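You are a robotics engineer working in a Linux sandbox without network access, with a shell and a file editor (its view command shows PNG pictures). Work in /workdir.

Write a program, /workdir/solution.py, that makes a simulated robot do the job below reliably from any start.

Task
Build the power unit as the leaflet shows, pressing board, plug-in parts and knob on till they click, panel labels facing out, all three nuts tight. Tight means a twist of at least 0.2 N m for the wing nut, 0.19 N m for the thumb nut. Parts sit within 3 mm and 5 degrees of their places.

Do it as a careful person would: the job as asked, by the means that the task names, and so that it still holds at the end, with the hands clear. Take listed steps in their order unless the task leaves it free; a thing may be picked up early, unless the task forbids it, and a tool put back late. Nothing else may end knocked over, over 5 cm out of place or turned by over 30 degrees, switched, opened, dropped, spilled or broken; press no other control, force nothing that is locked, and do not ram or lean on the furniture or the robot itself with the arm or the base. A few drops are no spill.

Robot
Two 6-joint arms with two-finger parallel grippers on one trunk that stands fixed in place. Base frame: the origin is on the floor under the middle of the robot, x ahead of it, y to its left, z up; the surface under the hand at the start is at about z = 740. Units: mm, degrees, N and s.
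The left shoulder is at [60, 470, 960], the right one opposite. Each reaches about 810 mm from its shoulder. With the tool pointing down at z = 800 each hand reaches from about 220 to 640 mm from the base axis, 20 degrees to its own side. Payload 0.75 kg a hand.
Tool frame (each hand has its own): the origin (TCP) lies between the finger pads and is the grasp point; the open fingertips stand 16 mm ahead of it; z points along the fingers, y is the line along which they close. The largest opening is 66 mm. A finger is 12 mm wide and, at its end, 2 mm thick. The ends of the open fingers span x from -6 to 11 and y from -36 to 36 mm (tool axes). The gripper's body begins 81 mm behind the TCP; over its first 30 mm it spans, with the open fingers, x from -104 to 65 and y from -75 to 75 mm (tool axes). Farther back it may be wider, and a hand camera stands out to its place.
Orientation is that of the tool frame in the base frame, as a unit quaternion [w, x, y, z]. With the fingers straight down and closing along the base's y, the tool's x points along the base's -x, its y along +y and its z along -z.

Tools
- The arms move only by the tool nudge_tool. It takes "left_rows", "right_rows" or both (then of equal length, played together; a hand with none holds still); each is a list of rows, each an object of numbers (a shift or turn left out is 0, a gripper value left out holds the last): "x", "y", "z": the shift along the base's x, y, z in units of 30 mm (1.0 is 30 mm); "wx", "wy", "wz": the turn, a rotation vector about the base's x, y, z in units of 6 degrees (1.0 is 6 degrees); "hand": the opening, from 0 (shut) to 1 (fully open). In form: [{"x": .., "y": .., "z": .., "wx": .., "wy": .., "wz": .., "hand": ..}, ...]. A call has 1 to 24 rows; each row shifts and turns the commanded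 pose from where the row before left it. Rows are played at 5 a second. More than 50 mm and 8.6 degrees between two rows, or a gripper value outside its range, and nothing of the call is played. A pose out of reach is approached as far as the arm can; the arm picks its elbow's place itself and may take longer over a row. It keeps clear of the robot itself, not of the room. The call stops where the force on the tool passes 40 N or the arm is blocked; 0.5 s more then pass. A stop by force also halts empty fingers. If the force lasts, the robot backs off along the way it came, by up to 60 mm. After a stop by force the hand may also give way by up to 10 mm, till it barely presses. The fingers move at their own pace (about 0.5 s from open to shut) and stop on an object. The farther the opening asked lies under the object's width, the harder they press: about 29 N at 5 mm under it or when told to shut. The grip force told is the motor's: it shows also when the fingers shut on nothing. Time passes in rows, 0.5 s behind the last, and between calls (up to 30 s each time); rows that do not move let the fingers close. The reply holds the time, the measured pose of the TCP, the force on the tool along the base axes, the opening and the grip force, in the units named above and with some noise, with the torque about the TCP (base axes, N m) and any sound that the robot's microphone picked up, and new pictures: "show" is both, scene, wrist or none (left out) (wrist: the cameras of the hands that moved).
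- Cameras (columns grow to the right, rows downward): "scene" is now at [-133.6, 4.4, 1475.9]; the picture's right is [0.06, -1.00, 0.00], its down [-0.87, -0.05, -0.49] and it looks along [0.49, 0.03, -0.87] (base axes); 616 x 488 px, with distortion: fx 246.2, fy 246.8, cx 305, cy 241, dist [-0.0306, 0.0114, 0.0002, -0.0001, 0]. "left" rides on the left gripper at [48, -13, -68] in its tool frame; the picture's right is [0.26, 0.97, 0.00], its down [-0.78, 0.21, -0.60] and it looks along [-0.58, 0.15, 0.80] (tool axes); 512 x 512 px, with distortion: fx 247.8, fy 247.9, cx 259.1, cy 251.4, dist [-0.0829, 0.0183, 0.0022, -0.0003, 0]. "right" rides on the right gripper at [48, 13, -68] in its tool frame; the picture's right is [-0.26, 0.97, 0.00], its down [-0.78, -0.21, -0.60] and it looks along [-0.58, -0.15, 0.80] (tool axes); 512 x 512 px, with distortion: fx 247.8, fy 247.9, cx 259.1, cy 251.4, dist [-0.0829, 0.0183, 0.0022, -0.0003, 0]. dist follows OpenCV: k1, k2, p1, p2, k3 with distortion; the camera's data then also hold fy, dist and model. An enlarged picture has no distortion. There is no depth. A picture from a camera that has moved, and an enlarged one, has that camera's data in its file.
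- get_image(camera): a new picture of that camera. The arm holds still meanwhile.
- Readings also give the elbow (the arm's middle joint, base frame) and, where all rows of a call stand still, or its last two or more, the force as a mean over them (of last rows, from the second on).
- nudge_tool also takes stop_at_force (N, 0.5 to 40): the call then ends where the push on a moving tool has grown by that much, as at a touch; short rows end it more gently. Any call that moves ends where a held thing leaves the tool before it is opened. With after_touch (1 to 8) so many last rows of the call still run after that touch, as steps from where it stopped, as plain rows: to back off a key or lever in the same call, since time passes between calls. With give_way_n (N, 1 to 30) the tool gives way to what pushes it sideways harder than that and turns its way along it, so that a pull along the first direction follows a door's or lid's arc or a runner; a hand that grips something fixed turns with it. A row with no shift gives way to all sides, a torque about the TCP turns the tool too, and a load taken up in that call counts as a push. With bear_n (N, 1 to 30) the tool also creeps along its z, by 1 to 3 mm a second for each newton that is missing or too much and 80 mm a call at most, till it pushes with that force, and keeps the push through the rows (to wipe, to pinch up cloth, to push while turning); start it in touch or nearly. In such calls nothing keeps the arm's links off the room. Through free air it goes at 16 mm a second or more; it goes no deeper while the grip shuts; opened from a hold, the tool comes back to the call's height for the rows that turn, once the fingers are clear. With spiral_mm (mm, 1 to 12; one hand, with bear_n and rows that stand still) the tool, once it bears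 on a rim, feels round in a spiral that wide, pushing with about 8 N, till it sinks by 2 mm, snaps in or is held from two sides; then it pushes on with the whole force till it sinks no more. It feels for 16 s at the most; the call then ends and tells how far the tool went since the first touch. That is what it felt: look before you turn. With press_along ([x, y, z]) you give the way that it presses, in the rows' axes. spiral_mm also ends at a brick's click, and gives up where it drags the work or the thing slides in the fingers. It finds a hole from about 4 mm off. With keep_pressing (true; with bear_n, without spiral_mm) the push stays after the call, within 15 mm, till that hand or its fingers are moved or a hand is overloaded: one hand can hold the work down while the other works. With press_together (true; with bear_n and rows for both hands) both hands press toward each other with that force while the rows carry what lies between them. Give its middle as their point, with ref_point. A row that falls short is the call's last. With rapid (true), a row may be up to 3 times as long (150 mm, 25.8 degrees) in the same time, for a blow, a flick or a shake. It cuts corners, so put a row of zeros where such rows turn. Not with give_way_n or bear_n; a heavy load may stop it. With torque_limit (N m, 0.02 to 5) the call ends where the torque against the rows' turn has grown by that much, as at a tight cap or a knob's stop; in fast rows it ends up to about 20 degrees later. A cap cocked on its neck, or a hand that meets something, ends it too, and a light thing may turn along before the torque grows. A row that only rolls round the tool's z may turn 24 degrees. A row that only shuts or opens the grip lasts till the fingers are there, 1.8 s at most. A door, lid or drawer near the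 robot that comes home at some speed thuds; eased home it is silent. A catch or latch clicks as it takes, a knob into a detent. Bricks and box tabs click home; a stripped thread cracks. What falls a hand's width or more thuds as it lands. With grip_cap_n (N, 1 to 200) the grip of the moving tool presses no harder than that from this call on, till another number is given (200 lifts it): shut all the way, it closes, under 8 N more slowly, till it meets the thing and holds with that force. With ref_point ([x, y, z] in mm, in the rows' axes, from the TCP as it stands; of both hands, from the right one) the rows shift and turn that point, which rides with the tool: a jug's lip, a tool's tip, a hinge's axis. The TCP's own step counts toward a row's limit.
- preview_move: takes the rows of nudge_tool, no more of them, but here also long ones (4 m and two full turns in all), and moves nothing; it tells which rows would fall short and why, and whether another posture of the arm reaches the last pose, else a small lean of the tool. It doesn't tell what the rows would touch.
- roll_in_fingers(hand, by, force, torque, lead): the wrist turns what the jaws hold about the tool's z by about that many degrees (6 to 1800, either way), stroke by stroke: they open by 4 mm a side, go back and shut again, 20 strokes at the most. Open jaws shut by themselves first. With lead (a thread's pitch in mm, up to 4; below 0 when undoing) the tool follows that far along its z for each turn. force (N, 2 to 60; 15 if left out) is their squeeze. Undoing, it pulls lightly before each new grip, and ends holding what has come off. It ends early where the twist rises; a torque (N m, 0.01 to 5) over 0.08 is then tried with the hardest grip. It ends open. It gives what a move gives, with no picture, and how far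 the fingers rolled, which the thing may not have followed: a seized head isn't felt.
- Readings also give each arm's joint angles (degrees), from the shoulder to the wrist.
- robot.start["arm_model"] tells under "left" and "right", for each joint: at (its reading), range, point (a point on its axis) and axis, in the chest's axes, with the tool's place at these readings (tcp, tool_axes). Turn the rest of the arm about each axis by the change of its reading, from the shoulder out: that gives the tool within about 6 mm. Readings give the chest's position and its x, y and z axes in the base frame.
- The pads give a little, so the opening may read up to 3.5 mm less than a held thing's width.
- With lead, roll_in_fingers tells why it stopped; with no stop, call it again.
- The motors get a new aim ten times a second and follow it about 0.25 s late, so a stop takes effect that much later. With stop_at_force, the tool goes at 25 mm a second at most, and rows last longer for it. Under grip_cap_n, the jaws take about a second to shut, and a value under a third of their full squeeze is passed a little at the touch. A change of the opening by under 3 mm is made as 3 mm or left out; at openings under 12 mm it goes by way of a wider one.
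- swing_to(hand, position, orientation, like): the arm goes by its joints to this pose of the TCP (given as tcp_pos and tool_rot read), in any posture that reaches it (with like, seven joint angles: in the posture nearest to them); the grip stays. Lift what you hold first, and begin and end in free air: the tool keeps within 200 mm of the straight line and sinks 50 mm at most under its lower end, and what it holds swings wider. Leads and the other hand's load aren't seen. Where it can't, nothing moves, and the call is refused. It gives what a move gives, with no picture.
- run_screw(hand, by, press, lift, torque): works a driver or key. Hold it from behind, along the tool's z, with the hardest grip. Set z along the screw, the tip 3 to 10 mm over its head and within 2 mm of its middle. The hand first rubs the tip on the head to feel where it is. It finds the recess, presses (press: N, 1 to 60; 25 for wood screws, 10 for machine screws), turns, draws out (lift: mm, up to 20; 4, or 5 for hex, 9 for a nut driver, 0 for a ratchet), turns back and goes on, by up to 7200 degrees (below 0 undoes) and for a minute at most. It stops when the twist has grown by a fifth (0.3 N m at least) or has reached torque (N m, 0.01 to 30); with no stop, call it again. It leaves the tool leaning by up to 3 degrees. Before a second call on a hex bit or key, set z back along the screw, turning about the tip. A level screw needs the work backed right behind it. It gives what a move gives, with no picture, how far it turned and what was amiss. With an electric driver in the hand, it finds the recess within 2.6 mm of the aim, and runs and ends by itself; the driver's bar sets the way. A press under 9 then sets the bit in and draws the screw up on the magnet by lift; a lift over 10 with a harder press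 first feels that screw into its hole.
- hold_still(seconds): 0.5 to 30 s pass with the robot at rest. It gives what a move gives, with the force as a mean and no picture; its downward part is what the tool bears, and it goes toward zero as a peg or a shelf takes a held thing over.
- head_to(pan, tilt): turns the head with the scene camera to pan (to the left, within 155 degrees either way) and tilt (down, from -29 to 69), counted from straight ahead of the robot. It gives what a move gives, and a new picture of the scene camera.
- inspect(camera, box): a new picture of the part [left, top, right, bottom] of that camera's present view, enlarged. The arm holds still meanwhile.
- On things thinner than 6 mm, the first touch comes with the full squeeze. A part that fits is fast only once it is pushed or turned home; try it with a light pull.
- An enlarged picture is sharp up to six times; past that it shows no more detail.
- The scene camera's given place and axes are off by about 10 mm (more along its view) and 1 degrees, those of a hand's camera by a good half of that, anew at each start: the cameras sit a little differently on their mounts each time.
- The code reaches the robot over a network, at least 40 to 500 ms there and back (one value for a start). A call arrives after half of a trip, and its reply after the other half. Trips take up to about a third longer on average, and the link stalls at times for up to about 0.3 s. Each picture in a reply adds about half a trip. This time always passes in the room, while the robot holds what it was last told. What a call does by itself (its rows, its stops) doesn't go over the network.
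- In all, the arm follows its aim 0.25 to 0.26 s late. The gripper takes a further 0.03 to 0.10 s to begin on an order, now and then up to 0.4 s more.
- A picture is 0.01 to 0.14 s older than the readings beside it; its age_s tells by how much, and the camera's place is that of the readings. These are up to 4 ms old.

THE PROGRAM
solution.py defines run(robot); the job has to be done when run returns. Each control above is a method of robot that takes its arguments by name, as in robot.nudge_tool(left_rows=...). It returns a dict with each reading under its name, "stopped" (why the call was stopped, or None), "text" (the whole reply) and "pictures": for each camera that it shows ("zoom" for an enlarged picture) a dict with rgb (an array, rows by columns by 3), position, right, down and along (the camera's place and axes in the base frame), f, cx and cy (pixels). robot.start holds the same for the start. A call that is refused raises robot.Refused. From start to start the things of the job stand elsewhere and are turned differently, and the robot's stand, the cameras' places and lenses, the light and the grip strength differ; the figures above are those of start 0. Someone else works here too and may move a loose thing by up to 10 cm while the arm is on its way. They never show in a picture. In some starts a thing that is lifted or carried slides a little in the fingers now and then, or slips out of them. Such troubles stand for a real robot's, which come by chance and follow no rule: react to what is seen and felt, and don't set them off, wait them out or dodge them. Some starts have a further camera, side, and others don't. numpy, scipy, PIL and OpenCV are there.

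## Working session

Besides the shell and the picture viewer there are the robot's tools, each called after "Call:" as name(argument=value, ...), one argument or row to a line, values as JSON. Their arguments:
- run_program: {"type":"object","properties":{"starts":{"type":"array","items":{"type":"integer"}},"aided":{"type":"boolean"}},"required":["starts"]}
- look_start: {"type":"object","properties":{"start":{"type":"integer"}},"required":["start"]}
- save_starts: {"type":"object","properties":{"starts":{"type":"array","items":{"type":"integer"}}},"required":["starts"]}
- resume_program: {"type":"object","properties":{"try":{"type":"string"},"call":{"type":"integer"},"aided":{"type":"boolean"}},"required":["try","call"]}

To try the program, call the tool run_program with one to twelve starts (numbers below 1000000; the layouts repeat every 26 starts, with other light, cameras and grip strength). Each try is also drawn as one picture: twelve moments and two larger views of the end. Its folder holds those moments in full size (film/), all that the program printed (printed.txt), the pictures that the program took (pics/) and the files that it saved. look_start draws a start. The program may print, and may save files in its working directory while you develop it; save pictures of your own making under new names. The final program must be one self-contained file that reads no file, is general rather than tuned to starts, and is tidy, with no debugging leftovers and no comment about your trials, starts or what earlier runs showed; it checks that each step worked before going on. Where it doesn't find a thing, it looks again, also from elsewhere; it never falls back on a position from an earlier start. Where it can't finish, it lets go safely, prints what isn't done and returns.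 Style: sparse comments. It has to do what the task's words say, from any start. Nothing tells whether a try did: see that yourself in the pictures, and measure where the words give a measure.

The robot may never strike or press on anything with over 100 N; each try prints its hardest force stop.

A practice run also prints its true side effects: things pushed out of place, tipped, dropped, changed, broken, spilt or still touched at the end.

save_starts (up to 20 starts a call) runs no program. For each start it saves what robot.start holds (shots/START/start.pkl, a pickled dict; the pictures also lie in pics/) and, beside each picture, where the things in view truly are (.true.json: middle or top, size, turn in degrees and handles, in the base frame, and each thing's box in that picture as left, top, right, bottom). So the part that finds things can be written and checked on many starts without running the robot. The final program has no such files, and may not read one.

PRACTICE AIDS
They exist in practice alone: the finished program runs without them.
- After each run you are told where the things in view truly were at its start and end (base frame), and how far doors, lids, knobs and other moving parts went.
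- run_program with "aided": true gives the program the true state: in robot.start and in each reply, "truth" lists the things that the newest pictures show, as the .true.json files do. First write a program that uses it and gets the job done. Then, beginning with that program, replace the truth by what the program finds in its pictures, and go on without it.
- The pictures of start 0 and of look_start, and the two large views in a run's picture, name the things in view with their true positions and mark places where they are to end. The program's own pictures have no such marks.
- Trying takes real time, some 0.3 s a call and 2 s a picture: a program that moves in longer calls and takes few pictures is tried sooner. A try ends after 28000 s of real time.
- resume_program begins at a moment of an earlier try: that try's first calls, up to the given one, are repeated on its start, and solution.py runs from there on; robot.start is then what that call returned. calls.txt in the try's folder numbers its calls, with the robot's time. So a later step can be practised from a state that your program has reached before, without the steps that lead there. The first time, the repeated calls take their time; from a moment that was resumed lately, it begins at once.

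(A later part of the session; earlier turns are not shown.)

View /workdir/pics/c1.png

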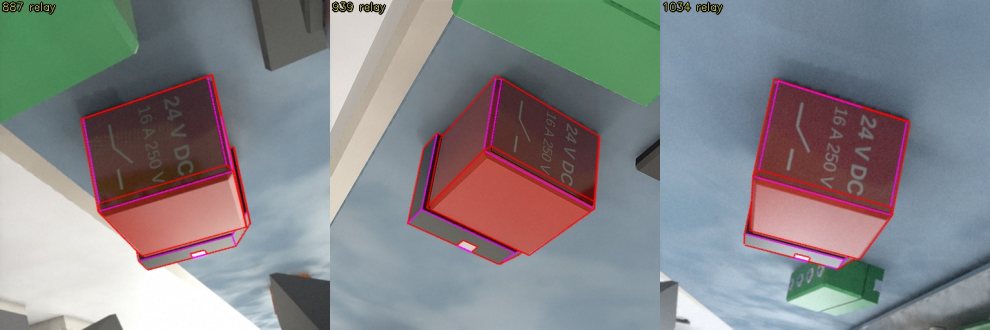

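```bash
cd /workdir && sed -n 1,63p src/h_find.py; grep -n "def relay_solids" -A8 src/c_parts.py; cat runs/04[2-4]*/log.txt | awk '$3=="sight"' | sed -E 's/\[.*//' | python3 -c "
import sys,collections,numpy as np
D=collections.defaultdict(list)
for l in sys.stdin:
    w=l.split();D[' '.join(w[3:-3])].append((float(w[-3]),float(w[-2])))
for k,v in D.items():
    v=np.array(v);bad=v[(v[:,0]<.42)|(v.prod(1)<.3)]
    print(k,len(v),np.percentile(v[:,0],[2,50]).round(2),np.percentile(v[:,1],[2,50]).round(2),' '.join('%.0f/%.0f'%(a*100,b*100) for a,b in sorted(set(map(tuple,bad)))))
"
```

```text
# ---------------------------------------------------------------- finding things by their colours

def likeness_table():
    """For each colour code, how much it looks like each colour of the palette in any shade."""
    look = (np.indices((32, 32, 32)).reshape(3, -1).T * 8 + 3.5) @ OPPONENT.T
    tint, own = look[:, None, 1:] / (look[:, None, :1] + 0.12), LOOKS[:, 1:] / (LOOKS[:, :1] + 0.12)
    strength = norm(own, axis=1)
    paler = ((tint - own) * unit(own)).sum(2)
    aside = norm(tint - own - paler[..., None] * unit(own), axis=2)
    shade = np.log(np.maximum(look[:, :1] + 0.1, 0.16) / (LOOKS[:, 0] + 0.1))
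    off = ((paler / (0.15 + 0.2 * np.maximum(strength - 0.4, 0))) ** 2 + (aside / (0.14 + 0.03 * strength)) ** 2
           + (np.maximum(abs(shade + 0.17) - 0.38, 0) / 0.15) ** 2)
    return np.float32(np.vstack([1 / (1 + (off / 2.5) ** 2), np.zeros(len(LOOKS))]))


LIKENESS = likeness_table()
HIDDEN = len(LIKENESS) - 1
SECOND_GUESSES = [[(20, 0), (-20, 0), (45, 0), (-45, 0), (90, 0)], [(180, 0), (0, -20), (0, 20), (0, -45), (0, 45), (180, 0)]]


def tint_of(colours):
    """How blue and how green colours are, whatever their brightness."""
    r, g, b = colours.T
    return np.c_[(b - r) / (b + r), 1 - (0.45 * r + 0.55 * b) / g]


def find_bench_tint(views):
    """The tint of the bench in the pictures of one camera."""
    points, tints = np.mgrid[240:600:10, -300:700:10, BENCH:BENCH + 1].reshape(3, -1).T, []
    for view in views:
        pixels = view.project(points)
        u, v = np.int32(pixels[view.inside(pixels, 1)]).T
        tints.append(tint_of(view.rgb[v, u][finger_mask(view)[v, u]] + 1.0))
    tints = np.vstack(tints)
    return np.median(tints[tints[:, 0] > np.percentile(tints[:, 0], 35)], 0)


def colour_codes(view):
    """The picture's colours, balanced by the blue of the bench, with the fingers hidden."""
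    if view.codes is None:
        sample = np.float32(view.rgb[::4, ::4]).reshape(-1, 3) + 1
        blue = (abs(tint_of(sample) - view.arm.bench_tint) < (0.09, 0.05)).all(1) & (sample[:, 1] > 60)
        if blue.mean() > 0.06:
            view.arm.balance = np.float32(PALETTE["bench"] / np.median(sample[blue], 0))
        level = np.uint16(np.minimum(cv2.GaussianBlur(view.rgb, (0, 0), 0.6) * view.arm.balance, 255)) >> 3
        view.codes = np.where(finger_mask(view), level @ np.uint16([1024, 32, 1]), np.uint16(HIDDEN))
    return view.codes


def codes_at(view, codes, points):
    pixels = view.project(points)
    u, v = np.moveaxis(np.clip(np.rint(pixels), 0, view.size - 1).astype(int), -1, 0)
    return np.where(view.inside(pixels, 1), codes[v, u], HIDDEN)


def pixels_on(view, shape, T, count, margin=0.0):
    corners = view.project(apply(T, shape.corners))
    low, high = (np.clip(c, 0, view.size - 1) for c in (corners.min(0) - margin, corners.max(0) + margin))
    step = max(1, int(np.sqrt(np.prod(high - low) / count)))
    return np.mgrid[int(low[0]):int(high[0]) + 1:step, int(low[1]):int(high[1]) + 1:step].reshape(2, -1).T

74:def relay_solids():
75-    return [*plug(22, 30, 5, "black"), prism(rect(19.9, 27.8), 7, 31.3, "red", "bs"),
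76-            prism(rect(19.9, 27.8), 31.3, 32.3, "red", top=rect(18, 26))]
77-
78-
79-def terminal_solids():
80-    places = (-15, -5, 5, 15)
81-    return [*plug(40, 14, 4, "green"), prism(rect(39.8, 13.7), 7.6, 23.2, "green", "bs"),
82-            prism(rect(39.8, 13.7), 23.2, 24.2, "green", top=rect(38, 12)),
seat 71 [0.47 0.81] [0.94 0.97] 0/5
board 107 [0.8  0.87] [0.41 0.62] 9/19 11/9
transformer 85 [0.5  0.67] [0.57 0.74] 51/56 52/52
disc 85 [0.69 0.85] [0.84 0.9 ] 1/1
wing nut 454 [0.76 0.87] [0.55 0.82] 1/9 42/58 50/48
choke 158 [0.51 0.66] [0.5  0.56] 0/1 46/58 51/58 52/56 53/55 53/56 54/52 59/50
capacitor 339 [0.52 0.72] [0.43 0.78] 24/43 33/71 72/37 72/41
heat sink 113 [0.35 0.86] [0.33 0.82] 10/3 18/21 30/10
relay 229 [0.55 0.67] [0.16 0.76] 16/14 55/14 55/15 55/16 55/53 56/16 57/16 57/52 58/15 58/17 60/16 61/16 64/19 64/21 64/22 65/20 66/18 66/22 67/21 67/22 68/19
fuse 178 [0.65 0.9 ] [0.82 0.89] 
terminal block 166 [0.48 0.64] [0.69 0.87] 80/31
fan 139 [0.7  0.85] [0.72 0.82] 
front panel 89 [0.48 0.9 ] [0.43 0.75] 20/29 27/27 54/54
rear panel 81 [0.59 0.87] [0.52 0.68] 
lid 63 [0.03 0.98] [0.27 0.95] 2/5 2/18 7/62 40/54
knob 73 [0.45 0.63] [0.79 0.89] 0/1
thumb nut 503 [0.42 0.56] [0.51 0.85] 0/1 12/35 12/42 12/43 13/42 18/51 22/39 41/83 77/12
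```

```bash
cd /workdir && grep -H -E "sight thumb nut 0.77 0.12|sight terminal block 0.80 0.31|sight capacitor 0.72 0.37" runs/04[2-4]*/log.txt | cut -c1-150; echo == 66; awk '/STATE 14 /,0' runs/044_start66/log.txt | grep -v " play " | cut -c1-150 | head -70; echo == 63;  awk '/STATE 14 /,0' runs/044_start63/log.txt | grep -v " play " | cut -c1-150 | head -24
```

```text
runs/042_start9/log.txt:1324 1694 sight thumb nut 0.77 0.12 584 [-0.0 -0.1 -0.4 0.2 -0.1 -0.0]
runs/044_start55/log.txt:1139 1871 sight terminal block 0.80 0.31 504 [-0.2 1.0 0.6 0.1 0.1 -0.1]
runs/044_start72/log.txt:776 1205 sight capacitor 0.72 0.37 524 [-0.5 0.2 0.7 -0.1 -0.1 -0.3]
== 66
1069 1573 #### STATE 14 front panel
1071 1576 sight front panel 0.93 0.76 534 [-0.4 0.3 0.0 -0.0 0.0 0.1]
1071 1576 evidence [565.2 26.2] [314.5 0.0]
1071 1576 votes [853.5 0.0]
1071 1576 == pick front panel 0.06 left 2 0.82
1073 1580 sight front panel 0.82 0.65 697 [-0.1 -0.2 0.0 -0.0 0.0 -0.0]
1077 1586 at [-0.5 0.6 0.5 -0.3 -0.2 0.1]
1078 1587 grip 1.60 33.20
1079 1589 put 0.03 True [405.4 279.4 745.4]
1084 1599 fingers 0.78 228 [2.8 -3.7 -5.6 0.0 -0.1 0.1]
1086 1602 anchor [-0.5 -0.6 0.9 1.0 0.1 -0.2]
1086 1602 held 0.57 1043 [-0.5 -0.6 0.9 1.0 0.1 -0.2] 1.60
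1087 1602 unit 0.79 282 [-0.6 0.5 2.0 0.1 0.2 -0.0]
1090 1606 unit 0.41 137 [0.1 -2.7 -3.4 0.1 -0.5 -0.7]
1091 1608 at [-0.3 0.6 0.5 0.1 0.1 0.3]
1095 1613 at [-0.5 -0.9 -0.6 -0.1 -0.2 0.9]
1099 1618 at [0.5 -0.2 -0.0 -0.2 -0.0 0.2]
1111 1632 sunk [1.7 -1.3 -3.0 0.0 -0.4 0.2]
1117 1642 unit 0.62 272 [0.3 -0.3 -1.6 -0.0 -0.3 -0.1]
1118 1642 sight front panel 0.93 0.74 582 [-0.8 1.2 1.3 -0.0 0.1 -0.2]
1118 1642 check [0.4 -0.1 0.1 0.0 0.1 -0.2] 
1118 1642 #### STATE 15 rear panel
1120 1648 sight rear panel 0.96 0.65 591 [-0.4 -0.6 0.1 0.0 -0.0 -0.0]
1120 1648 evidence [698.7 388.4] [177.4 -29.6]
1120 1648 votes [517.3 0.0]
1120 1648 == pick rear panel 0.07 left 2 0.82
1123 1657 sight rear panel 0.82 0.65 484 [0.1 0.1 0.0 -0.0 0.0 0.1]
1127 1662 at [-1.0 -1.1 -0.2 0.0 0.4 0.1]
1128 1664 grip 1.60 33.30
1129 1666 put 0.03 True [548.9 322.3 745.7]
1134 1675 fingers 0.65 213 [11.6 -4.0 9.0 0.2 0.1 0.3]
1136 1677 anchor [8.7 0.8 9.8 -1.2 1.3 -0.5]
1136 1677 held 0.44 769 [8.7 0.8 9.8 -1.2 1.3 -0.5] 1.60
1137 1677 unit 0.76 342 [0.4 0.2 0.4 0.0 -0.0 -0.0]
1140 1682 unit 0.71 323 [-0.5 -0.1 -0.3 0.0 0.1 0.1]
1141 1684 at [0.9 0.8 -0.2 -0.1 -0.3 -0.2]
1145 1689 at [0.7 1.7 1.2 -0.1 -0.0 0.1]
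1149 1694 at [0.1 -0.1 0.9 -0.1 0.2 0.4]
1157 1704 sunk [3.4 0.5 20.8 -0.3 -0.6 0.5]
1158 1707 wiggled [2.5 0.4 20.9 -0.3 -0.4 0.3]
1163 1714 fingers 0.53 225 [11.1 -4.0 7.8 0.2 0.1 0.2]
1165 1717 anchor [-11.5 0.4 6.9 0.3 -15.3 0.3]
1165 1717 held 0.70 838 [-11.5 0.4 6.9 0.3 -15.3 0.3] 1.60
1166 1717 unit 0.76 359 [0.4 0.3 0.5 0.0 -0.1 0.0]
1169 1721 unit 0.61 302 [-0.1 -0.4 -0.4 -0.0 -0.1 -0.1]
1170 1723 at [-0.8 1.6 -3.5 -0.0 -0.0 0.6]
1174 1728 at [-1.4 -0.1 -2.0 0.3 0.2 0.5]
1178 1734 at [-0.4 -0.5 -0.4 -0.1 0.0 0.6]
1182 1739 sunk [0.8 -1.3 45.3 -0.2 -0.2 0.5]
1183 1742 wiggled [-0.8 -3.5 39.6 -0.2 0.4 0.1]
1186 1745 sunk [0.6 -2.1 37.1 -0.4 0.1 -0.1]
1187 1748 wiggled [-0.1 -3.6 31.9 -0.3 0.4 -0.3]
1189 1751 sunk [1.1 -3.0 30.0 -0.5 0.2 -0.5]
1190 1754 wiggled [-0.8 -3.1 24.1 -0.3 0.7 -0.4]
1191 1755 sunk [-0.5 -2.9 24.0 -0.4 0.6 -0.3]
1192 1758 wiggled [-3.2 -1.8 18.1 -0.2 1.2 0.2]
1193 1759 sunk [-3.1 -1.6 18.1 -0.2 1.2 0.2]
1194 1763 wiggled [-3.7 2.8 15.5 0.2 1.5 0.7]
1195 1764 sunk [-3.4 2.7 15.6 0.2 1.4 0.7]
1196 1767 wiggled [-3.3 3.0 15.6 0.3 1.4 0.8]
1201 1774 fingers 0.42 217 [5.1 -3.9 -0.8 -0.1 -0.0 0.0]
1203 1776 anchor [-16.4 -0.5 -11.3 1.7 -16.6 0.7]
1203 1776 held 0.80 842 [-16.4 -0.5 -11.3 1.7 -16.6 0.7] 1.60
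1204 1776 unit 0.72 311 [0.1 0.1 -0.2 -0.1 -0.1 -0.0]
1207 1781 unit 0.77 172 [0.1 0.2 0.1 -0.0 0.0 0.1]
1208 1783 at [0.2 0.1 -2.2 0.3 -0.6 0.4]
1214 1790 at [-3.8 1.4 -6.4 0.5 1.6 0.2]
1219 1796 at [-0.9 0.6 3.1 0.3 0.8 0.1]
1227 1806 sunk [3.0 0.1 23.2 0.4 -0.3 0.1]
1228 1810 wiggled [3.6 -0.1 23.2 0.5 -0.5 -0.1]
== 63
1001 1317 #### STATE 14 front panel
1003 1320 sight front panel 0.93 0.84 586 [-0.4 0.2 -0.0 -0.0 -0.0 0.1]
1003 1320 evidence [1071.6 24.7] [324.9 0.0]
1003 1320 votes [1371.7 0.0]
1003 1320 == pick front panel 0.08 left 2 0.91
1005 1324 sight front panel 0.89 0.67 675 [0.4 -0.1 0.0 -0.0 -0.1 -0.1]
1009 1328 at [0.1 0.0 -0.2 -0.2 -0.3 -0.0]
1010 1330 grip 1.70 33.40
1011 1331 put 0.06 True [442.6 268.8 745.9]
1012 1334   TEXT stopped in row 8 (left hand): the held thing left the tool; the commanded pose is now the measured one
1012 1334 !!! TROUBLE the left arm fell short (stopped in row 8 (left hand): the held thing left the tool; the commanded pose is now the measured one)
1021 1350 search front panel [(0.09, 529, 556, 774), (0.11, 528, 572, 774), (0.28, 515, 535, 774), (0.0, 570, 556, 774), (0.0, 570, 576, 774), (0.0, 5
1028 1364 search front panel [(0.12, 524, 557, 774), (0.15, 520, 573, 774), (0.09, 530, 530, 774), (0.0, 570, 556, 774), (0.06, 570, 576, 774), (0.0, 
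1083 1453 search front panel [(0.08, 527, 558, 774), (0.08, 524, 576, 774), (0.12, 526, 530, 773), (0.0, 570, 556, 774), (0.06, 570, 576, 774), (0.0, 
1085 1457 sight front panel 0.27 0.27 582 [-6.5 1.2 -0.2 -0.0 -0.1 0.6]
1085 1457 !!! TROUBLE the front panel is not where it was
1094 1474 search front panel [(0.06, 532, 553, 774), (0.06, 533, 573, 774), (0.14, 534, 529, 774), (0.0, 570, 556, 774), (0.0, 570, 576, 774), (0.0, 5
1103 1496 search front panel [(0.12, 531, 553, 774), (0.06, 533, 573, 774), (0.17, 532, 531, 774), (0.0, 570, 556, 774), (0.0, 570, 576, 774), (0.0, 5
1158 1586 search front panel [(0.07, 528, 558, 774), (0.18, 527, 581, 774), (0.11, 529, 534, 774), (0.0, 570, 556, 774), (0.0, 570, 576, 774), (0.0, 5
1158 1586 !!! TROUBLE the front panel is not to be found
1166 1604 search front panel [(0.07, 530, 558, 774), (0.1, 523, 581, 774), (0.15, 535, 530, 774), (0.0, 570, 556, 774), (0.0, 570, 576, 774), (0.0, 57
1175 1626 search front panel [(0.08, 533, 556, 774), (0.1, 523, 581, 774), (0.18, 533, 532, 774), (0.0, 570, 556, 774), (0.0, 570, 576, 774), (0.0, 57
1230 1715 search front panel [(0.08, 531, 556, 774), (0.07, 526, 578, 774), (0.11, 528, 530, 774), (0.0, 570, 556, 774), (0.0, 570, 576, 774), (0.0, 5
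1230 1715 !!! TROUBLE the front panel is not to be found
```

```bash
cd /workdir && sed -n 312,462p src/k_world.py; cat src/m_build.py
```

```text
    def slots(self, thing):
        """The places in which a panel can stand."""
        places = [("rack", T) for _, T in STOCK["rack"]] + [(site.host, site.pose) for site in STEPS if "panel" in site.part]
        return [min(self.named(host).pose @ T @ shift(x, 0, 0) @ thing.kind.twins, key=lambda T: norm(offset(thing.pose, T)[3:]))
                for (host, T), x in product(places, (0, -20, 20))]

    def candidates(self, thing, views, near):
        """Fits of a lost thing in the cells near, the best first."""
        whole = [other for other in self.things if other is thing or thing.name == "chassis" and other.host]
        shape = joined([(other.shape, inv(thing.pose) @ other.pose) for other in whole])
        finder, heights = self.finder(views, *whole), self.relief(*whole).height(Finder.CELLS, True)
        if "panel" in thing.name:
            fits = [finder.refine(shape, T, spread(3, 0.4, 5, 2)) for T in self.slots(thing)]
        else:
            fits = finder.find(shape, thing.kind.rests, near & grown(grown(self.free, 8), -10) & ~finder.covered())
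        large = thing.name in LARGE
        for floor in (6, 13, 30, 70, 82)[:4 + large] if thing.fallen and (large or not fits or fits[0].score < 0.66) else ():
            area = near & grown(grown(abs(heights - floor) < 0.3 * floor + 3, -1), 4)
            fits += finder.find(shape, [raised(rest, floor) for rest in thing.kind.rests], area)
        if thing.fallen and large:
            starts = [f.pose for f in fits] + [raised(thing.pose, -fall) for fall in range(0, 130, 15)]
            best = max((fit_leaning(views, shape, T, finder.known) for T in starts), key=lambda f: f.score)
            fits = [fit_leaning(views, shape, best.pose @ shift(x, 0, 0), finder.known) for x in range(-60, 61, 15)]
        log("search", thing.name, [(round(f.score, 2), *map(round, apply(f.pose, shape.middle))) for f in fits])  #D
        return sorted(fits, key=lambda f: -f.score)

    def examine(self, thing, pose):
        """Settles how a small part lies that is about at this pose, from close views all round."""
        shape, middle = thing.shape, apply(pose, thing.shape.middle)
        views = [self.face(middle, 150 + shape.radius, direction, self.arms).close_view(apply(pose, shape.corners), 30)
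                 for direction in self.directions(middle, 4)]
        f = fit_any_way(views, thing.kind, pose, self.bodies(thing))
        f.pose = thing.kind.settled(f.pose)
        log("examine", thing.name, f.score, apply(f.pose, shape.middle), f.pose[2, :3] * 10)  #D
        [snap(view, [(shape, f.pose)], self.bodies(thing), "examine") for view in views]  #D
        return f

    def search(self, thing):
        """Finds a thing again that is not where it was: nearby first, then anywhere."""
        last, views, radius = np.r_[thing.middle[:2], BENCH + 10], [], thing.shape.radius
        directions, best = self.directions(last, 6), Fit(thing.pose)
        for looks, reach, least in ((directions[:3], 150, 0.55), (directions[3:], 250, 0.52), ([], 2000, 0.42)):
            views += [self.face(last, 270 + radius, direction, self.arms).picture() for direction in looks]
            if not looks:
                self.make_way(None)
                views += self.look_around()
            near = (norm(Finder.CELLS - last[:2], axis=2) < reach) & within_reach(Finder.CELLS, 760)
            for f in self.candidates(thing, views, near)[:3]:
                if radius < 50 and f.score > least - 0.2:
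                    f = self.examine(thing, f.pose)
                best = max(best, f, key=lambda f: f.score)
                if best.score > 0.55:
                    break
            if best.score > least:
                thing.pose, thing.votes, thing.lost = best.pose, 0 * thing.votes, False
                return
        raise Trouble(f"the {thing.name} is not to be found")

    def loose(self, *without):
        """The small parts that lie on the bench."""
        return [thing for thing in self.things
                if not thing.host and thing.shape.radius < 45 and thing.name != "fuse" and thing not in without]

    def route(self, thing, site, crowd=()):
        kind, goal = thing.kind, self.named(site.host).pose @ site.pose
        route = Route(self.arms, kind, self.relief(thing, *crowd), goal @ (ANY_TURN if site.torque else kind.same))
        if len(kind.rests):
            halfway = [rest for rest in kind.rests if abs(rest[2, 2]) < 0.5 and thing.pose[2, 2] < -0.2]
            route.add_stops(self.free, [np.eye(4), *halfway, *thing.as_it_lies], [thing.middle, goal[:3, 3]], crowd)
        return route

    def route_aside(self, thing, footprint=np.zeros((0, 3))):
        route, taken = Route(self.arms, thing.kind, self.relief(thing), np.zeros((0, 4, 4))), np.zeros_like(self.free)
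        taken[cells_of(footprint)] = True
        route.add_stops(self.free & ~grown(taken, 8), thing.as_it_lies or [np.eye(4)], [thing.middle])
        return route

    def has_room_for(self, load):
        return (len(load.thing.kind.rests) and
                self.route_aside(load.thing).put(load.arm, inv(load.pose), load.width)[0] < np.inf)

    def blockers(self, thing, site):
        """The parts that leave this one no route, and the ground that it needs; None if they are not to blame."""
        crowd, poses = self.loose(thing), [thing.pose]
        route = self.route(thing, site, crowd)
        while len(poses) < 5:
            pick = route.pick(poses[-1])
            if pick.arm is None:
                return None
            _, pose, there = route.put(pick.arm, pick.grasp, pick.width)
            if there:
                break
            poses.append(pose)
        ground = posed(np.array(poses), thing.kind.hull)
        blockers = list(compress(crowd, meets(ground[1:], crowd).any(1)))
        return blockers or sorted(crowd, key=lambda other: norm(other.middle - thing.middle))[:1], ground

    def route_cost(self, thing, site, pose):
        """What the part's route would cost with the unit at that pose."""
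        chassis = self.named("chassis")
        now, chassis.pose = chassis.pose, pose
        cost, chassis.pose = self.route(thing, site, self.loose(thing)).pick(thing.pose).cost, now
        return cost

    def overreach(self, poses, sites):
        """By how far the sites are out of easy reach, with the unit at each of the poses."""
        excess = []
        for site in sites:
            place = next((step.pose for step in STEPS if step.part == site.host), np.eye(4)) @ site.pose
            part = self.named(site.part)
            shoulders = sorted(SHOULDERS.values(), key=lambda at: norm(at - part.middle))[:1 + (part.shape.radius < 110)]
            excess.append(np.min([norm((poses @ place)[..., :2, 3] - at[:2], axis=-1) for at in shoulders], 0) - site.reach)
        return np.array(excess)

    def pulls(self, sites, any_way):
        """The pulls on a stud that there is room for, those first that bring the sites best within reach."""
        chassis, crowd, options = self.named("chassis"), self.loose(), []
        fixed = self.relief(chassis, *crowd, *[thing for thing in self.things if thing.host])
        room = room_in(self.free & (fixed.height(Finder.CELLS, True) == 0))
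        weights = np.array([10] + [1.5 if site.torque else 0.4 for site in sites[1:]])
        for stud, way in product(STUDS, ANY_TURN[:, :3, 0]):
            poses = dragged(level(chassis.pose), stud[:3, 3], way, 180)
            ground, steps = posed(poses, UNIT_OUTLINE), np.arange(len(poses))
            gaps, met = room[cells_of(ground)].min(1), np.maximum.accumulate(meets(ground, crowd), axis=1)
            met &= np.array([[gaps_to[1:].min() < gaps_to[0] + 1] for gaps_to in
                             (norm((ground - thing.middle)[..., :2], axis=-1).min(1) for thing in crowd)], bool).reshape(-1, 1)
            want = weights @ np.maximum(self.overreach(poses, sites) + 25, 0)
            cost = want + 50 * met.sum(0) + 3 * steps
            useful = (np.minimum.accumulate(gaps) >= min(14, gaps[0] - 1)) & (steps % 4 == 3 if any_way else want < want[0] - 50)
            options += [(cost[k], stud, 10 * k * way, met[:, k], poses[:k + 1]) for k in steps[useful]]
        kind, relief = KINDS["stud"], self.relief()
        grasps = (kind.same[:, None] @ kind.grasps).reshape(-1, 4, 4)
        holds = grasp_costs(self.arms, relief, chassis.pose @ STUDS, grasps, np.full(len(grasps), 16), True)
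        for cost, stud, move, met, poses in sorted(options, key=lambda option: option[0]):
            tools = chassis.pose @ stud @ grasps
            strain = holds[int(stud is STUDS[1])] + [arm.kin.strain(shift(move) @ tools) for arm in self.arms]
            a, g = np.unravel_index(strain.argmin(), strain.shape)
            if strain.min() < 2.5:
                yield Pull(cost, self.arms[a], tools[g], move, list(compress(crowd, met)), poses)

    def freeing_pull(self, thing, sites):
        """The pull that best gives a route to a part that has none."""
        options = [(pull.cost + 80 * self.route_cost(thing, sites[0], pull.poses[-1]), pull)
                   for pull in islice(self.pulls(sites, True), 90) if thing not in pull.blockers]
        cost, pull = min(options, key=lambda option: option[0], default=(np.inf, None))
        log("freeing", len(options), sum(np.isfinite(o[0]) for o in options), cost)  #D
        if not np.isfinite(cost):
            raise Trouble(f"the {thing.name} or its place is out of reach")
        return pull


# ---------------------------------------------------------------- handling parts

AIM_SHIFTS = np.array([(0, 0, 0), (0, 0, 0), (-1.2, 0, 0), (1.2, 0, 0), (0, 1.2, 0), (0, -1.2, 0), (-2.4, 0, 0), (2.4, 0, 0)])


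def slipping(twists, torque):
    """Whether the fingers have begun to slide round a nut that is tight."""
    return max(twists) > max(torque + 0.02, twists[-1] + 0.07) or sum(twist > torque - 0.02 for twist in twists) > 10


class Hands:
    def __init__(self, robot):
        self.arms = [Arm(robot, side) for side in SHOULDERS]
        self.world, self.load = World(self.arms), None

    def opening(self, T, width, relief, most):
        """The widest opening that leaves the fingers clear of the neighbours."""
        return next((min(width + room, OPENING) for room in range(most, 5, -2)
                     if relief.pinch(T, min(width + room, OPENING), True) < 0), width + 5)

    def hover(self, arm, T, relief, least, width=None):
        points = self.load.hull if self.load else np.zeros((0, 3))
        height = max(least, relief.lift(apply(T, np.vstack([hand_at(width or arm.width), points]))) + 12)
        self.world.make_way(arm)
        arm.travel(arm.aloft(T, height, 3.5), relief, width, points)

    def take(self, arm, T, width, name):
        """Comes down from the hover to T and grips."""
        arm.slide(arm.aloft(T, arm.tool[2, 3] - T[2, 3] - 6, 1.5))
        arm.poise(T, PAD, 0.6)
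        for most in (14, 6):
            if 1.8 < arm.tool[2, 3] - T[2, 3] < most:
                arm.close_in(T, PAD)
        log("at", offset(T, arm.tool) * U)  #D
        if arm.tool[2, 3] > T[2, 3] + 3:
            arm.kin.shunned.append(T)
            raise Trouble(f"the fingers do not get down round the {name}")
        arm.grip(0)
        log("grip", arm.width, arm.reply[arm.side + "_grasp_force"])  #D
        if arm.width < 0.35 * width - 0.5 or abs(arm.width + 1.2 - width) > 3.5:
            arm.grip(width + 10)
            raise Trouble(f"a poor grip on the {name}")

    def pick(self, thing, route):
        world = self.world
        for _ in range(4):
            cost, arm, approach, grasp, width = route.pick(thing.pose)
            if arm is None:
                raise Trouble(f"no way to grip the {thing.name} and bring it there")
            planned = thing.pose @ approach
            log("== pick", thing.name, cost, arm.side, width, np.arccos(-planned[2, 2] * 0.9999) / DEG)  #D
            self.hover(arm, planned, world.relief(), 35, self.opening(planned, width, route.relief, thing.kind.room))
            if not world.sight(arm, thing, thing.kind.prior, 10):
                thing.lost = True
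                raise Trouble(f"the {thing.name} is not where it was")
            if not thing.told:
                raise Trouble(f"the {thing.name} lies differently")
            if (abs(offset(planned, thing.pose @ approach)) < np.repeat((14, 12 * DEG), 3)).all():
                break
        else:
            raise Trouble(f"the {thing.name} is seen somewhere else each time")
        self.take(arm, thing.pose @ approach, width, thing.name)
        self.load, thing.fallen = Load(arm, thing, grasp, width), False
        arm.rise(max(route.relief.lift(apply(thing.pose, thing.kind.hull), True), 0) + 18, 8)
        self.check_load()

    def check_load(self, doubt=0.0, thorough=False):
        """Feels and looks that the part is in the fingers; a panel is only looked at in a thorough check."""
        load = self.load
        if not load.held or (thorough or "panel" not in load.thing.name) and not self.world.sight_held(load, doubt):
            raise Trouble(f"the {load.thing.name} has slipped")

    def let_go(self, relief):
        load, arm = self.load, self.load.arm
        arm.relax()
        load.thing.pose, self.load = arm.tool @ load.pose, None
        arm.grip(self.opening(arm.tool, max(load.width, arm.width), relief, min(load.thing.kind.room, 14)))
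        arm.rise(36, 10)

    def set_down(self, pose, relief):
        load, arm = self.load, self.load.arm
        self.hover(arm, pose @ inv(load.pose), relief, 32)
        if not load.held:
            raise Trouble(f"the {load.thing.name} has slipped")
        load.thing.lost = not self.world.sight_held(load)
        T = pose @ inv(load.pose)
        if load.seen:
            arm.poise(raised(T, -2), PAD, 0)
        for _ in range(2):
            if arm.tool[2, 3] > T[2, 3] + 1.5:
                arm.sink([2.5] * 18)
        log("down", offset(T, arm.tool) * U)  #D
        if load.seen and arm.tool[2, 3] > T[2, 3] + 5:
            self.world.free[cells_of(apply(pose, load.thing.kind.hull))] = False
            raise Trouble(f"something is in the way of the {load.thing.name}")
        self.let_go(relief)
        load.thing.pose = pose

    def carry(self, thing, route):
        """Takes a thing by the route's stops, till it is held fit for the goal, which is returned."""
        for _ in range(6):
            if not self.load:
                self.pick(thing, route)
            cost, pose, there = route.put(self.load.arm, inv(self.load.pose), self.load.width)
            log("put", cost, there, pose[:3, 3])  #D
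            if not np.isfinite(cost):
                raise Trouble(f"no place for the {thing.name} as it is held")
            if there:
                return pose
            self.set_down(pose, route.relief)
            if not len(route.goals):
                return pose
        raise Trouble(f"the {thing.name} does not come to lie right in the hand")

    def aim(self, site, local, relief):
        """Holds the part over its site, ever anew and a little elsewhere. Yields its place as seen from there."""
        world, load, arm = self.world, self.load, self.load.arm
        host = world.named(site.host)
        marks = load.thing.kind.hull * (1, 1, 0) * (len(load.thing.kind.same) < YAWS and not site.torque)

        def seated():
            return host.pose @ local @ inv(load.pose)

        self.hover(arm, host.pose @ shift(site.shy) @ local @ inv(load.pose), relief, site.entry + 34)
        for change in AIM_SHIFTS[:2 if site.part == "lid" else None]:
            self.check_load(thorough=True)
            if not world.sight_unit(arm, 8) and load.thing.shape.radius < 70:
                world.named("chassis").lost = True
                raise Trouble("the unit is not where it was")
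            if slack(arm.kin.rough_joints(seated())) < -4 * DEG:
                raise Trouble(f"the {site.part} has turned in the fingers")
            aside = shift(seated()[:3, :3] @ change * (1, 1, 0) + (site.entry + 2) * UP)
            for again in range(3):
                arm.poise(aside @ seated(), load.pose[:3, 3])
                if not again:
                    self.check_load(doubt=0.1)
                    world.sight_unit(arm)
                arm.close_in(aside @ seated(), load.pose[:3, 3])
                log("at", offset(aside @ seated() @ load.pose, arm.tool @ load.pose) * U)  #D
                if arm.miss(aside @ seated(), apply(load.pose, marks)) < 0.7 + 0.2 * again:
                    break
            yield host.pose @ local
            arm.slide(arm.aloft(seated(), site.entry + 34, 3), 8)
        raise Trouble(f"the {site.part} does not go in")

    def feed(self, place, snug):
        """Lowers the part towards its place, feeling its way; True if less than `snug` is left."""
        load, arm = self.load, self.load.arm
        for _ in range(12):
            long = max(load.height_over(place) - 16, 0)
            arm.sink([3, 3, 3, *[long / (long // 12 + 1)] * int(np.ceil(long / 12)), 3, 3, 3, 3, 3])
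            before = load.height_over(place)
            log("sunk", offset(place, arm.tool @ load.pose) * U)  #D
            if before < snug:
                return True
            arm.jiggle(min(2 * DEG, 1.5 / load.thing.shape.radius))
            log("wiggled", offset(place, arm.tool @ load.pose) * U)  #D
            if load.height_over(place) > before - 1.2:
                break
        return load.height_over(place) < snug

    def push(self, place, snug):
        """Pushes the held part in; False if that only tips it."""
        load, arm = self.load, self.load.arm
        for force in (8, 14, 20, 26):
            if not arm.clicked:
                arm.shove(force)
                log("push", force, offset(place, arm.tool @ load.pose) * U, np.array(arm.reply[arm.side + "_ft_force"]))  #D
            if not arm.clicked:
                self.check_load()
                if norm(offset(place, arm.tool @ load.pose)[3:5]) > 5 * DEG or load.height_over(place) > snug + 1.5:
                    arm.relax()
                    return False
        return True

    def insert(self, site, local, relief):
        """Puts the held part into its site and lets go."""
        self.load.arm.heard = ""
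        for k, place in enumerate(self.aim(site, local, relief)):
            snug = site.snug + 0.12 * k
            if self.feed(place, snug) and (not site.clicks or self.push(place, snug)) or self.load.arm.clicked:
                break
        self.let_go(relief)

    def press(self, arm, thing):
        """Presses on the part below with the fingertips, ever harder till it clicks."""
        top = apply(thing.pose, thing.kind.top)
        T = shift(top - apply(arm.tool, (PAD[0], 0, TIP))) @ arm.tool
        arm.slide(arm.aloft(T, 34, 2))
        arm.grip(6)
        arm.poise(T, PAD, 0.5)
        arm.sink([3] * 5)
        for force in (12, 18, 24, 29, 34):
            if not arm.clicked:
                arm.shove(force)
                log("press", force, offset(T, arm.tool) * U, np.array(arm.reply[arm.side + "_ft_force"]))  #D
        arm.relax()
        arm.rise(25, 10)
        arm.grip(50)

    def screw(self, nut, torque, relief):
        """Gives the nut one stroke, and returns the twists that were felt."""
        (width, upright), axis, chassis = NUT_GRIPS[nut.name], nut.pose[:3, 3], self.world.named("chassis")
        arm = self.world.nearest_arm(axis)
        T = max(plumb(nut.pose) @ nut.kind.same @ upright,
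                key=lambda T: len(arm.stroke(about(axis, rz(12 * DEG)) @ T, axis, relief)))
        self.hover(arm, T, relief, 33, 44)
        if not any(self.world.sight(arm, nut, spread(search / 2, 1, 1, 30), search) for search in (6, 20)):
            chassis.lost = True
            raise Missing(f"the {nut.name} is not seen on its thread")
        log("nut", (inv(chassis.pose) @ nut.pose)[:3, 3])  #D
        T = min(plumb(nut.pose) @ nut.kind.same @ upright, key=lambda T: norm(offset(arm.tool, T)[3:]))
        if norm(offset(arm.tool, T)[3:]) > 12 * DEG or arm.miss(T, PAD) > 14:
            return []
        arm.grip(width + 14)
        self.take(arm, T, width, nut.name)
        held, path = inv(arm.tool) @ nut.pose, arm.stroke(arm.tool, nut.pose[:3, 3], relief)[1:]
        twists, firm = [0.0], arm.width - 1.2
        while len(path) and arm.width > firm and twists[-1] < torque + 0.08 and not slipping(twists, torque):
            rows, path = np.split(path, [1 if max(twists[-3:]) > 0.12 or twists[-1] > 0.08 else 4])
            try:
                twists.append(arm.twist(rows))
            except Stopped:
                break
            log("twist", twists[-1], arm.width)  #D
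        arm.relax()
        nut.pose = shift(*(nut.pose - arm.tool @ held)[:2, 3], 0) @ arm.tool @ held
        arm.grip(width + 14)
        arm.rise(30, 10)
        return twists

    def drag(self, arm, T, move):
        """Pulls the unit along by the stud that the hand grips at T, just as hard as it takes."""
        chassis, way, force = self.world.named("chassis"), unit(move), 3.0
        local = inv(chassis.pose) @ T
        self.hover(arm, T, self.world.relief(), 40, 26)
        if not self.world.sight_unit(arm, 8):
            chassis.lost = True
            raise Trouble("the unit is not where it was")
        self.take(arm, chassis.pose @ local, 6, "stud")
        start, done, chassis.lost = arm.tool, 0.0, True
        for _ in range(70):
            before, ahead = arm.tool, shift(way * (done + 4)) @ start
            arm.play([arm.kin.joints(ahead)], push=[np.r_[force * way + (ahead - before)[:3, 3] * (0.15, 0.15, 0), 0, 0, 0]])
            step = (apply(arm.tool, PAD) - apply(before, PAD)) * (1, 1, 0)
            done, force = done + step @ way, np.clip(force + 0.25 * np.clip(6 - step @ way, -6, 5), 1.5, 24)
            chassis.pose = dragged(chassis.pose, apply(local, PAD), unit(step), norm(step))[-1]
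            log("drag", done, force, offset(shift(way * done) @ start, arm.tool) * U, arm.width)  #D
            if done > norm(move) - 4:
                break
        arm.relax()
        arm.grip(26)
        arm.rise(60, 12)
        chassis.lost = not self.world.sight_unit(arm, 25)
```

```bash
cd /workdir && cat src/n_job.py src/j_plan.py
```

```text
# ---------------------------------------------------------------- the job

TRIES = 10


class Job:
    def __init__(self, robot):
        self.robot, self.hands = robot, Hands(robot)
        self.world, self.sites = self.hands.world, list(STEPS)

    def persist(self, step, *about):
        for _ in range(TRIES):
            try:
                return step(*about)
            except (Trouble, self.robot.Refused) as trouble:
                log("!!! TROUBLE", trouble)  #D
                last = trouble
                self.recover()
        raise Trouble(last)

    def recover(self):
        """Gets the hands clear after a mishap."""
        load = self.hands.load
        for arm in self.hands.arms:
            if not arm.parked:
                with suppress(Stopped):
                    arm.relax()
                    if load and load.arm is arm:
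                        load.thing.pose = arm.tool @ load.pose
                        if not load.held:
                            load.thing.lost, load.thing.fallen, self.hands.load = True, True, None
                    elif arm.squeezing:
                        arm.grip(arm.width + 10)
                    points = np.vstack([hand_at(arm.width), *([load.hull] if load and load.arm is arm else [])])
                    lift = self.world.relief(load and load.thing).lift(apply(arm.tool, points)) + 20
                    if lift > 5:
                        arm.rise(min(lift, 90), 10)

    def refind(self, thing):
        """Makes sure that it is known where the thing is, and which way round."""
        if thing.lost:
            self.world.search(thing)
        if not thing.told and not self.world.tell_apart(thing):
            thing.lost = True
            raise Trouble(f"the {thing.name} is not where it was")

    def put_aside(self, things, footprint=np.zeros((0, 3))):
        for thing in things:
            log("== aside", thing.name)  #D
            if not self.hands.load:
                self.refind(thing)
            self.hands.carry(thing, self.world.route_aside(thing, footprint))

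    def pull(self, pull):
        log("== pull", pull.arm.side, pull.move, [t.name for t in pull.blockers])  #D
        self.put_aside(pull.blockers, posed(pull.poses, UNIT_OUTLINE))
        self.hands.drag(pull.arm, pull.tool, pull.move)
        self.refind(self.world.named("chassis"))

    def get_ready(self, thing):
        """Frees the hands where it can, finds what is lost, and draws the unit within reach for the next part."""
        world, chassis, load = self.world, self.world.named("chassis"), self.hands.load
        if load and (load.thing is not thing or world.has_room_for(load)):
            self.put_aside([load.thing])
        if thing.name in LARGE and not self.hands.load and not chassis.lost:
            world.check_unit()
        for other in (chassis, *world.things):
            if other.lost:
                self.refind(other)
        for _ in range(4):
            if not self.hands.load and world.overreach(chassis.pose, self.sites[:1])[0] > 0:
                for pull in islice(world.pulls(self.sites, False), 1):
                    self.pull(pull)

    def open_route(self, thing, site):
        """The part's route, once the other parts or the unit are out of its way."""
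        for _ in range(4):
            route = self.world.route(thing, site)
            if self.hands.load or route.pick(thing.pose).arm:
                return route
            blockers = self.world.blockers(thing, site)
            if blockers:
                self.put_aside(*blockers)
            else:
                self.pull(self.world.freeing_pull(thing, self.sites))
        raise Trouble(f"the {thing.name} has no way to its place")

    def place(self, site, thing):
        world, hands, host = self.world, self.hands, self.world.named(site.host)
        self.get_ready(thing)
        if not hands.load:
            self.refind(thing)
        route = self.open_route(thing, site)
        local, arm = inv(host.pose) @ hands.carry(thing, route), hands.load.arm
        hands.insert(site, local, route.relief)
        miss = self.misfit(arm, thing, host, local)
        if site.clicks and not arm.clicked and miss < 7:
            with suppress(Stopped):
                hands.press(arm, thing)
            miss = self.misfit(arm, thing, host, local)
        if not (site.clicks and arm.clicked) and miss > (1 if site.clicks else 8 if site.torque else 3):
            raise Trouble(f"the {thing.name} does not sit right")
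        if thing.shape.radius > 70 and miss < 3:
            return moved(local, offset(local, inv(host.pose) @ thing.pose) * (1, 1, 0, 0, 0, 1))
        return local

    def misfit(self, arm, thing, host, local):
        """How far the part under the hand is seen to be from its place, a degree of tilt counting 0.6 mm."""
        if "panel" in thing.name:
            near_side = max(self.world.sides(thing), key=lambda side: side @ (arm.shoulder[:3, 3] - thing.middle))
            self.world.face(thing.middle, 240, near_side, [arm])
        self.world.sight_unit(arm)
        if not self.world.sight(arm, thing, spread(2, 2, 3, 3), 4, host.pose @ local):
            return np.inf
        d = offset(host.pose @ local, thing.pose)
        log("check", d * U, arm.heard)  #D
        return max(norm(d[:3]), 0.6 * norm(d[3:5]) / DEG)

    def tighten(self, site, nut):
        """Screws the nut down; False if it turns out not to be on its thread."""
        host, twists = self.world.named(site.host), [0.0]
        for _ in range(2):
            self.get_ready(nut)
            nut.pose = shift(*(host.pose @ site.pose - nut.pose)[:2, 3], 0) @ nut.pose
            with suppress(Missing):
                for _ in range(25):
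                    twists += self.hands.screw(nut, site.torque, self.world.relief(nut))
                    host.pose = shift(*(nut.pose - host.pose @ site.pose)[:2, 3], 0) @ host.pose
                    if max(twists) > site.torque + 0.04 or sum(twist > site.torque for twist in twists) > 3:
                        return True
                raise Trouble(f"the {nut.name} does not get tight")
        nut.lost = nut.fallen = True
        return False

    def build(self, site):
        host = self.world.named(site.host)
        thing = min((thing for thing in self.world.things if thing.name == site.part and not thing.host),
                    key=lambda thing: norm(thing.middle - host.middle))
        for _ in range(4):
            local = self.persist(self.place, site, thing)
            if not site.torque or self.persist(self.tighten, site, thing):
                turned = site.pose @ rz(heading((inv(host.pose) @ thing.pose)[:, 0]))
                thing.host, thing.local = host, turned if site.torque else local
                return
        raise Trouble(f"the {thing.name} does not stay on its thread")

    def work(self):
        self.persist(self.world.survey)
        while self.sites:
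            checkpoint(self)  #D
            self.build(self.sites[0])
            del self.sites[0]

    def retire(self):
        if self.hands.load:
            self.put_aside([self.hands.load.thing])
        self.world.make_way(None)


def run(robot):
    job = Job(robot)
    try:
        job.work()
    except Trouble as trouble:
        print(f"Stopped, because {trouble}. Not done:", ", ".join(site.part for site in job.sites))
    try:
        job.persist(job.retire)
    except Trouble as trouble:
        print(f"The hands are not parked, because {trouble}.")


# ---------------------------------------------------------------- planning

ROBOT = Shape([block(0, 180, -700, 1000, 0, 100, "grey")])
LEAFLET_STAIRS = Shape([block(x, 220, -222, 222, 0, (x + 6) * np.tan(LEAFLET_LEAN), "white") for x in range(-4, 150, 6)])


def within_reach(cells, reach):
    return np.min([norm(cells - shoulder[:2], axis=-1) for shoulder in SHOULDERS.values()], 0) < reach


class Relief:
    """Heights over the bench in cells of 1 mm, widened by 10 mm and, for fine checks, by 2 mm."""

    CORNER = np.array([0, -750, BENCH])

    def __init__(self, bodies):
        self.maps = np.zeros((2, 1800, 1050), np.uint8)
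        solids = [apply(T, np.vstack([s.bottom, s.top])) - self.CORNER for shape, T in bodies for s in shape.solids]
        for p in sorted(solids, key=lambda p: p[:, 2].max()):
            outline, height = cv2.convexHull(np.int32(p[:, :2] * 8)), int(np.clip(p[:, 2].max() + 0.8, 1, 255))
            for layer, margin in zip(self.maps, (10, 2)):
                cv2.fillConvexPoly(layer, outline, height, shift=3)
                cv2.polylines(layer, [outline], True, height, 2 * margin, shift=3)

    def height(self, points, fine=False):
        x, y = np.moveaxis(np.clip(points[..., :2] - self.CORNER[:2] + 0.5, 0, (1049, 1799)).astype(int), -1, 0)
        height = self.maps[np.int8(fine), y, x]
        return np.where(height == 255, 1000.0, height)

    def lift(self, points, fine=False):
        """How far the points have to rise to be clear."""
        return (BENCH + self.height(points, fine) - points[..., 2]).max(-1)

    def pinch(self, tools, widths, fine=False):
        """The same for the hand; its body is given more room than its fingers."""
        points = hand_at(widths, fine)
        body = HAND_POINTS[fine][1][:, 1] == 0
        return self.lift(posed(tools, points) - np.where(body, 7, 1)[:, None] * UP, fine & ~body)


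def grasp_costs(arms, relief, poses, grasps, widths, tight, askew=0.15):
    """The cost of holding a part at each pose, with each arm, by each grasp."""
    table = np.full((len(poses), len(arms), len(grasps)), np.inf, np.float32)
    up = poses[:, 2, :3] @ grasps[:, :3, :3]
    pairs = np.argwhere((abs(up[..., 1]) < askew) & (up[..., 2] < -np.cos(61 * DEG + askew / 2)))
    for k in range(0, len(pairs), 1500):
        g, p = pairs[k:k + 1500].T
        tools = poses[p] @ grasps[g]
        cost = np.array([arm.kin.strain(tools) for arm in arms]).T
        near = np.isfinite(cost).any(1)
        g, p, tools, cost = g[near], p[near], tools[near], cost[near]
        extra = np.where(relief.pinch(tools, widths[g] + 6) > 0, np.inf, 0)
        if tight:
            i = np.flatnonzero(extra)
            for room, price in ((5, 0.3), (10, 0.1)):
                extra[i[relief.pinch(tools[i], widths[g[i]] + room, True) < 0]] = price
        tilt = np.arccos(np.clip(-tools[:, 2, 2], -1, 1))
        extra += 0.3 * tilt + 1.2 * tilt ** 2 + 15 * np.maximum(tilt - 53 * DEG, 0)
        table[p, :, g] = cost + (extra + 5 * tools[:, 2, 1] ** 2)[:, None]
    return table


def cells_of(points):
    x, y = np.moveaxis(np.rint((points[..., :2] - Finder.CELLS[0, 0]) / 4).astype(int), -1, 0)
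    return np.clip(x, 0, Finder.CELLS.shape[0] - 1), np.clip(y, 0, Finder.CELLS.shape[1] - 1)


def room_in(free):
    """Each cell's distance from the nearest one that is not free."""
    return 4 * cv2.distanceTransform(np.uint8(free), cv2.DIST_L2, 5)


def meets(footprints, things):
    """Whether each of the things is in the way of each set of points."""
    return np.array([norm((footprints - thing.middle)[..., :2], axis=-1).min(-1) < thing.shape.radius + 12
                     for thing in things]).reshape(len(things), *footprints.shape[:-2])


def dragged(pose, stud, way, length):
    """The unit's poses as it is pulled along by a stud, about every 10 mm."""
    poses, steps, gyration = [pose], int(abs(length) / 10.01) + 1, 110
    for _ in range(steps):
        lever = np.cross(UP, poses[-1][:3, :3] @ stud) / gyration
        slip = way - lever * (lever @ way) / (1 + lever @ lever)
        poses.append(moved(poses[-1], length / steps * np.r_[slip, 0, 0, lever @ slip / gyration]))
    return np.array(poses)


Pick = namedtuple("Pick", "cost arm approach grasp width")
Pull = namedtuple("Pull", "cost arm tool move blockers poses")


class Route:
    """The cheapest ways for a part to its goal, with stops on the bench to change hand or grip."""

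    def __init__(self, arms, kind, relief, goals):
        self.arms, self.kind, self.relief, self.goals = arms, kind, relief, goals
        self.stops, self.worth = np.zeros((0, len(kind.same), 4, 4)), np.zeros(0)
        self.ahead = self.goal_costs(goals, kind.grasps, kind.widths, 0.15).min(0, initial=np.inf) + 3 * kind.prices

    def costs(self, *how):
        return grasp_costs(self.arms, self.relief, *how)

    def goal_costs(self, goals, grasps, widths, askew):
        return 3 * self.costs(goals, grasps, widths, True, askew) + 8 * (-grasps[:, 2, 2] < np.cos(self.kind.last * DEG))

    def add_stops(self, free, rests, near, crowd=()):
        """Lets the part be set down in the free cells, rather near these points and away from the crowd.
        With no goal, it stays there."""
        kind, cells = self.kind, Finder.CELLS
        room = room_in(free & (self.relief.height(cells, True) == 0))
        turned = np.array([rz(2 * np.pi * k / YAWS) @ rest for rest in rests
                           for k in range(YAWS // len(kind.same) if abs(rest[2, 2]) > 0.9 else YAWS)])
        detour = sum(norm(cells - point[:2], axis=2) ** 2 for point in near) ** 0.5
        merit = np.minimum(room, kind.shape.radius + 35) - 0.06 * detour
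        between = np.clip(700 - np.max([norm(cells - at[:2], axis=2) for at in SHOULDERS.values()], 0), 0, 110)
        merit[(room < np.sort(kind.shape.high - kind.shape.low)[1] / 2 + 7) | ~within_reach(cells, 620)] = -np.inf
        stops, prices = [], []
        for bonus in cycle((between, 0)):
            if merit.max() == -np.inf or len(stops) >= 30 * len(turned):
                break
            spot = np.unravel_index((merit + bonus).argmax(), merit.shape)
            merit[norm(cells - cells[spot], axis=2) < (20 if kind.shape.radius > 70 else 45)] = -np.inf
            poses = shift(*cells[spot], BENCH) @ turned
            gaps, crowding = room[cells_of(posed(poses, kind.hull))].min(1), meets(posed(poses, kind.hull), crowd).sum(0)
            stops += list(poses[gaps > 7])
            prices += list(0.8 + 4 / gaps[gaps > 7] + 1.5 * crowding[gaps > 7] + detour[spot] / 3000)
        self.stops = np.reshape(stops, (-1, 1, 4, 4)) @ kind.same
        table = self.costs(self.stops.reshape(-1, 4, 4), kind.grasps, kind.widths, False)
        table = table.reshape(*self.stops.shape[:2], *table.shape[1:]).min(1) + kind.prices
        onward = self.ahead if len(self.goals) else 0
        for _ in range(5):
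            self.worth = prices + (table + onward).min((1, 2))
            np.minimum(self.ahead, (table + self.worth[:, None, None]).min(0, initial=np.inf), out=self.ahead)

    def pick(self, pose):
        """The best way to begin from this pose. If need be, the fingers meet the part higher up, or askew and turn it."""
        kind, best = self.kind, Pick(np.inf, None, None, None, 0)
        for lift, a in product((0, 3), np.array([0, 12, -12, 24, -24, 33, -33]) * DEG):
            if best.cost > self.ahead.min() + 2 + 4 * abs(a) + lift:
                turned = raised(about(apply(pose, kind.shape.middle), rz(a)) @ pose, lift)
                across = kind.widths / np.cos(a) + 16 * np.tan(abs(a))
                total = (self.costs(turned @ kind.same, kind.grasps, across, True, 0.45) + self.ahead
                         + np.where(across < 61, 4 * abs(a) + lift, np.inf))
                s, arm, g = np.unravel_index(total.argmin(), total.shape)
                grasp = kind.same[s] @ kind.grasps[g]
                if total.min() < best.cost:
                    best = Pick(total.min(), self.arms[arm], inv(pose) @ turned @ grasp, grasp, kind.widths[g])
        return best

    def put(self, arm, grasp, width):
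        """The cost of the best pose for the part held so, that pose, and whether it is the goal."""
        a, stops, worth = self.arms.index(arm), self.stops.reshape(-1, 4, 4), np.repeat(self.worth, len(self.kind.same))
        held, total = (grasp[None], np.array([width])), np.inf
        for grace in (0, 2, 5):
            at_goals = self.goal_costs(raised(self.goals, min(grace, 2)), *held, 0.3)[:, a, 0]
            at_stops = self.costs(raised(stops, grace), *held, False, 0.4)[:, a, 0] + worth
            total = np.minimum(total, 0.4 * grace + np.r_[at_goals, at_stops, np.inf])
        best = total.argmin()
        return total[best], np.concatenate([self.goals, stops, [np.eye(4)]])[best], best < len(self.goals)
```

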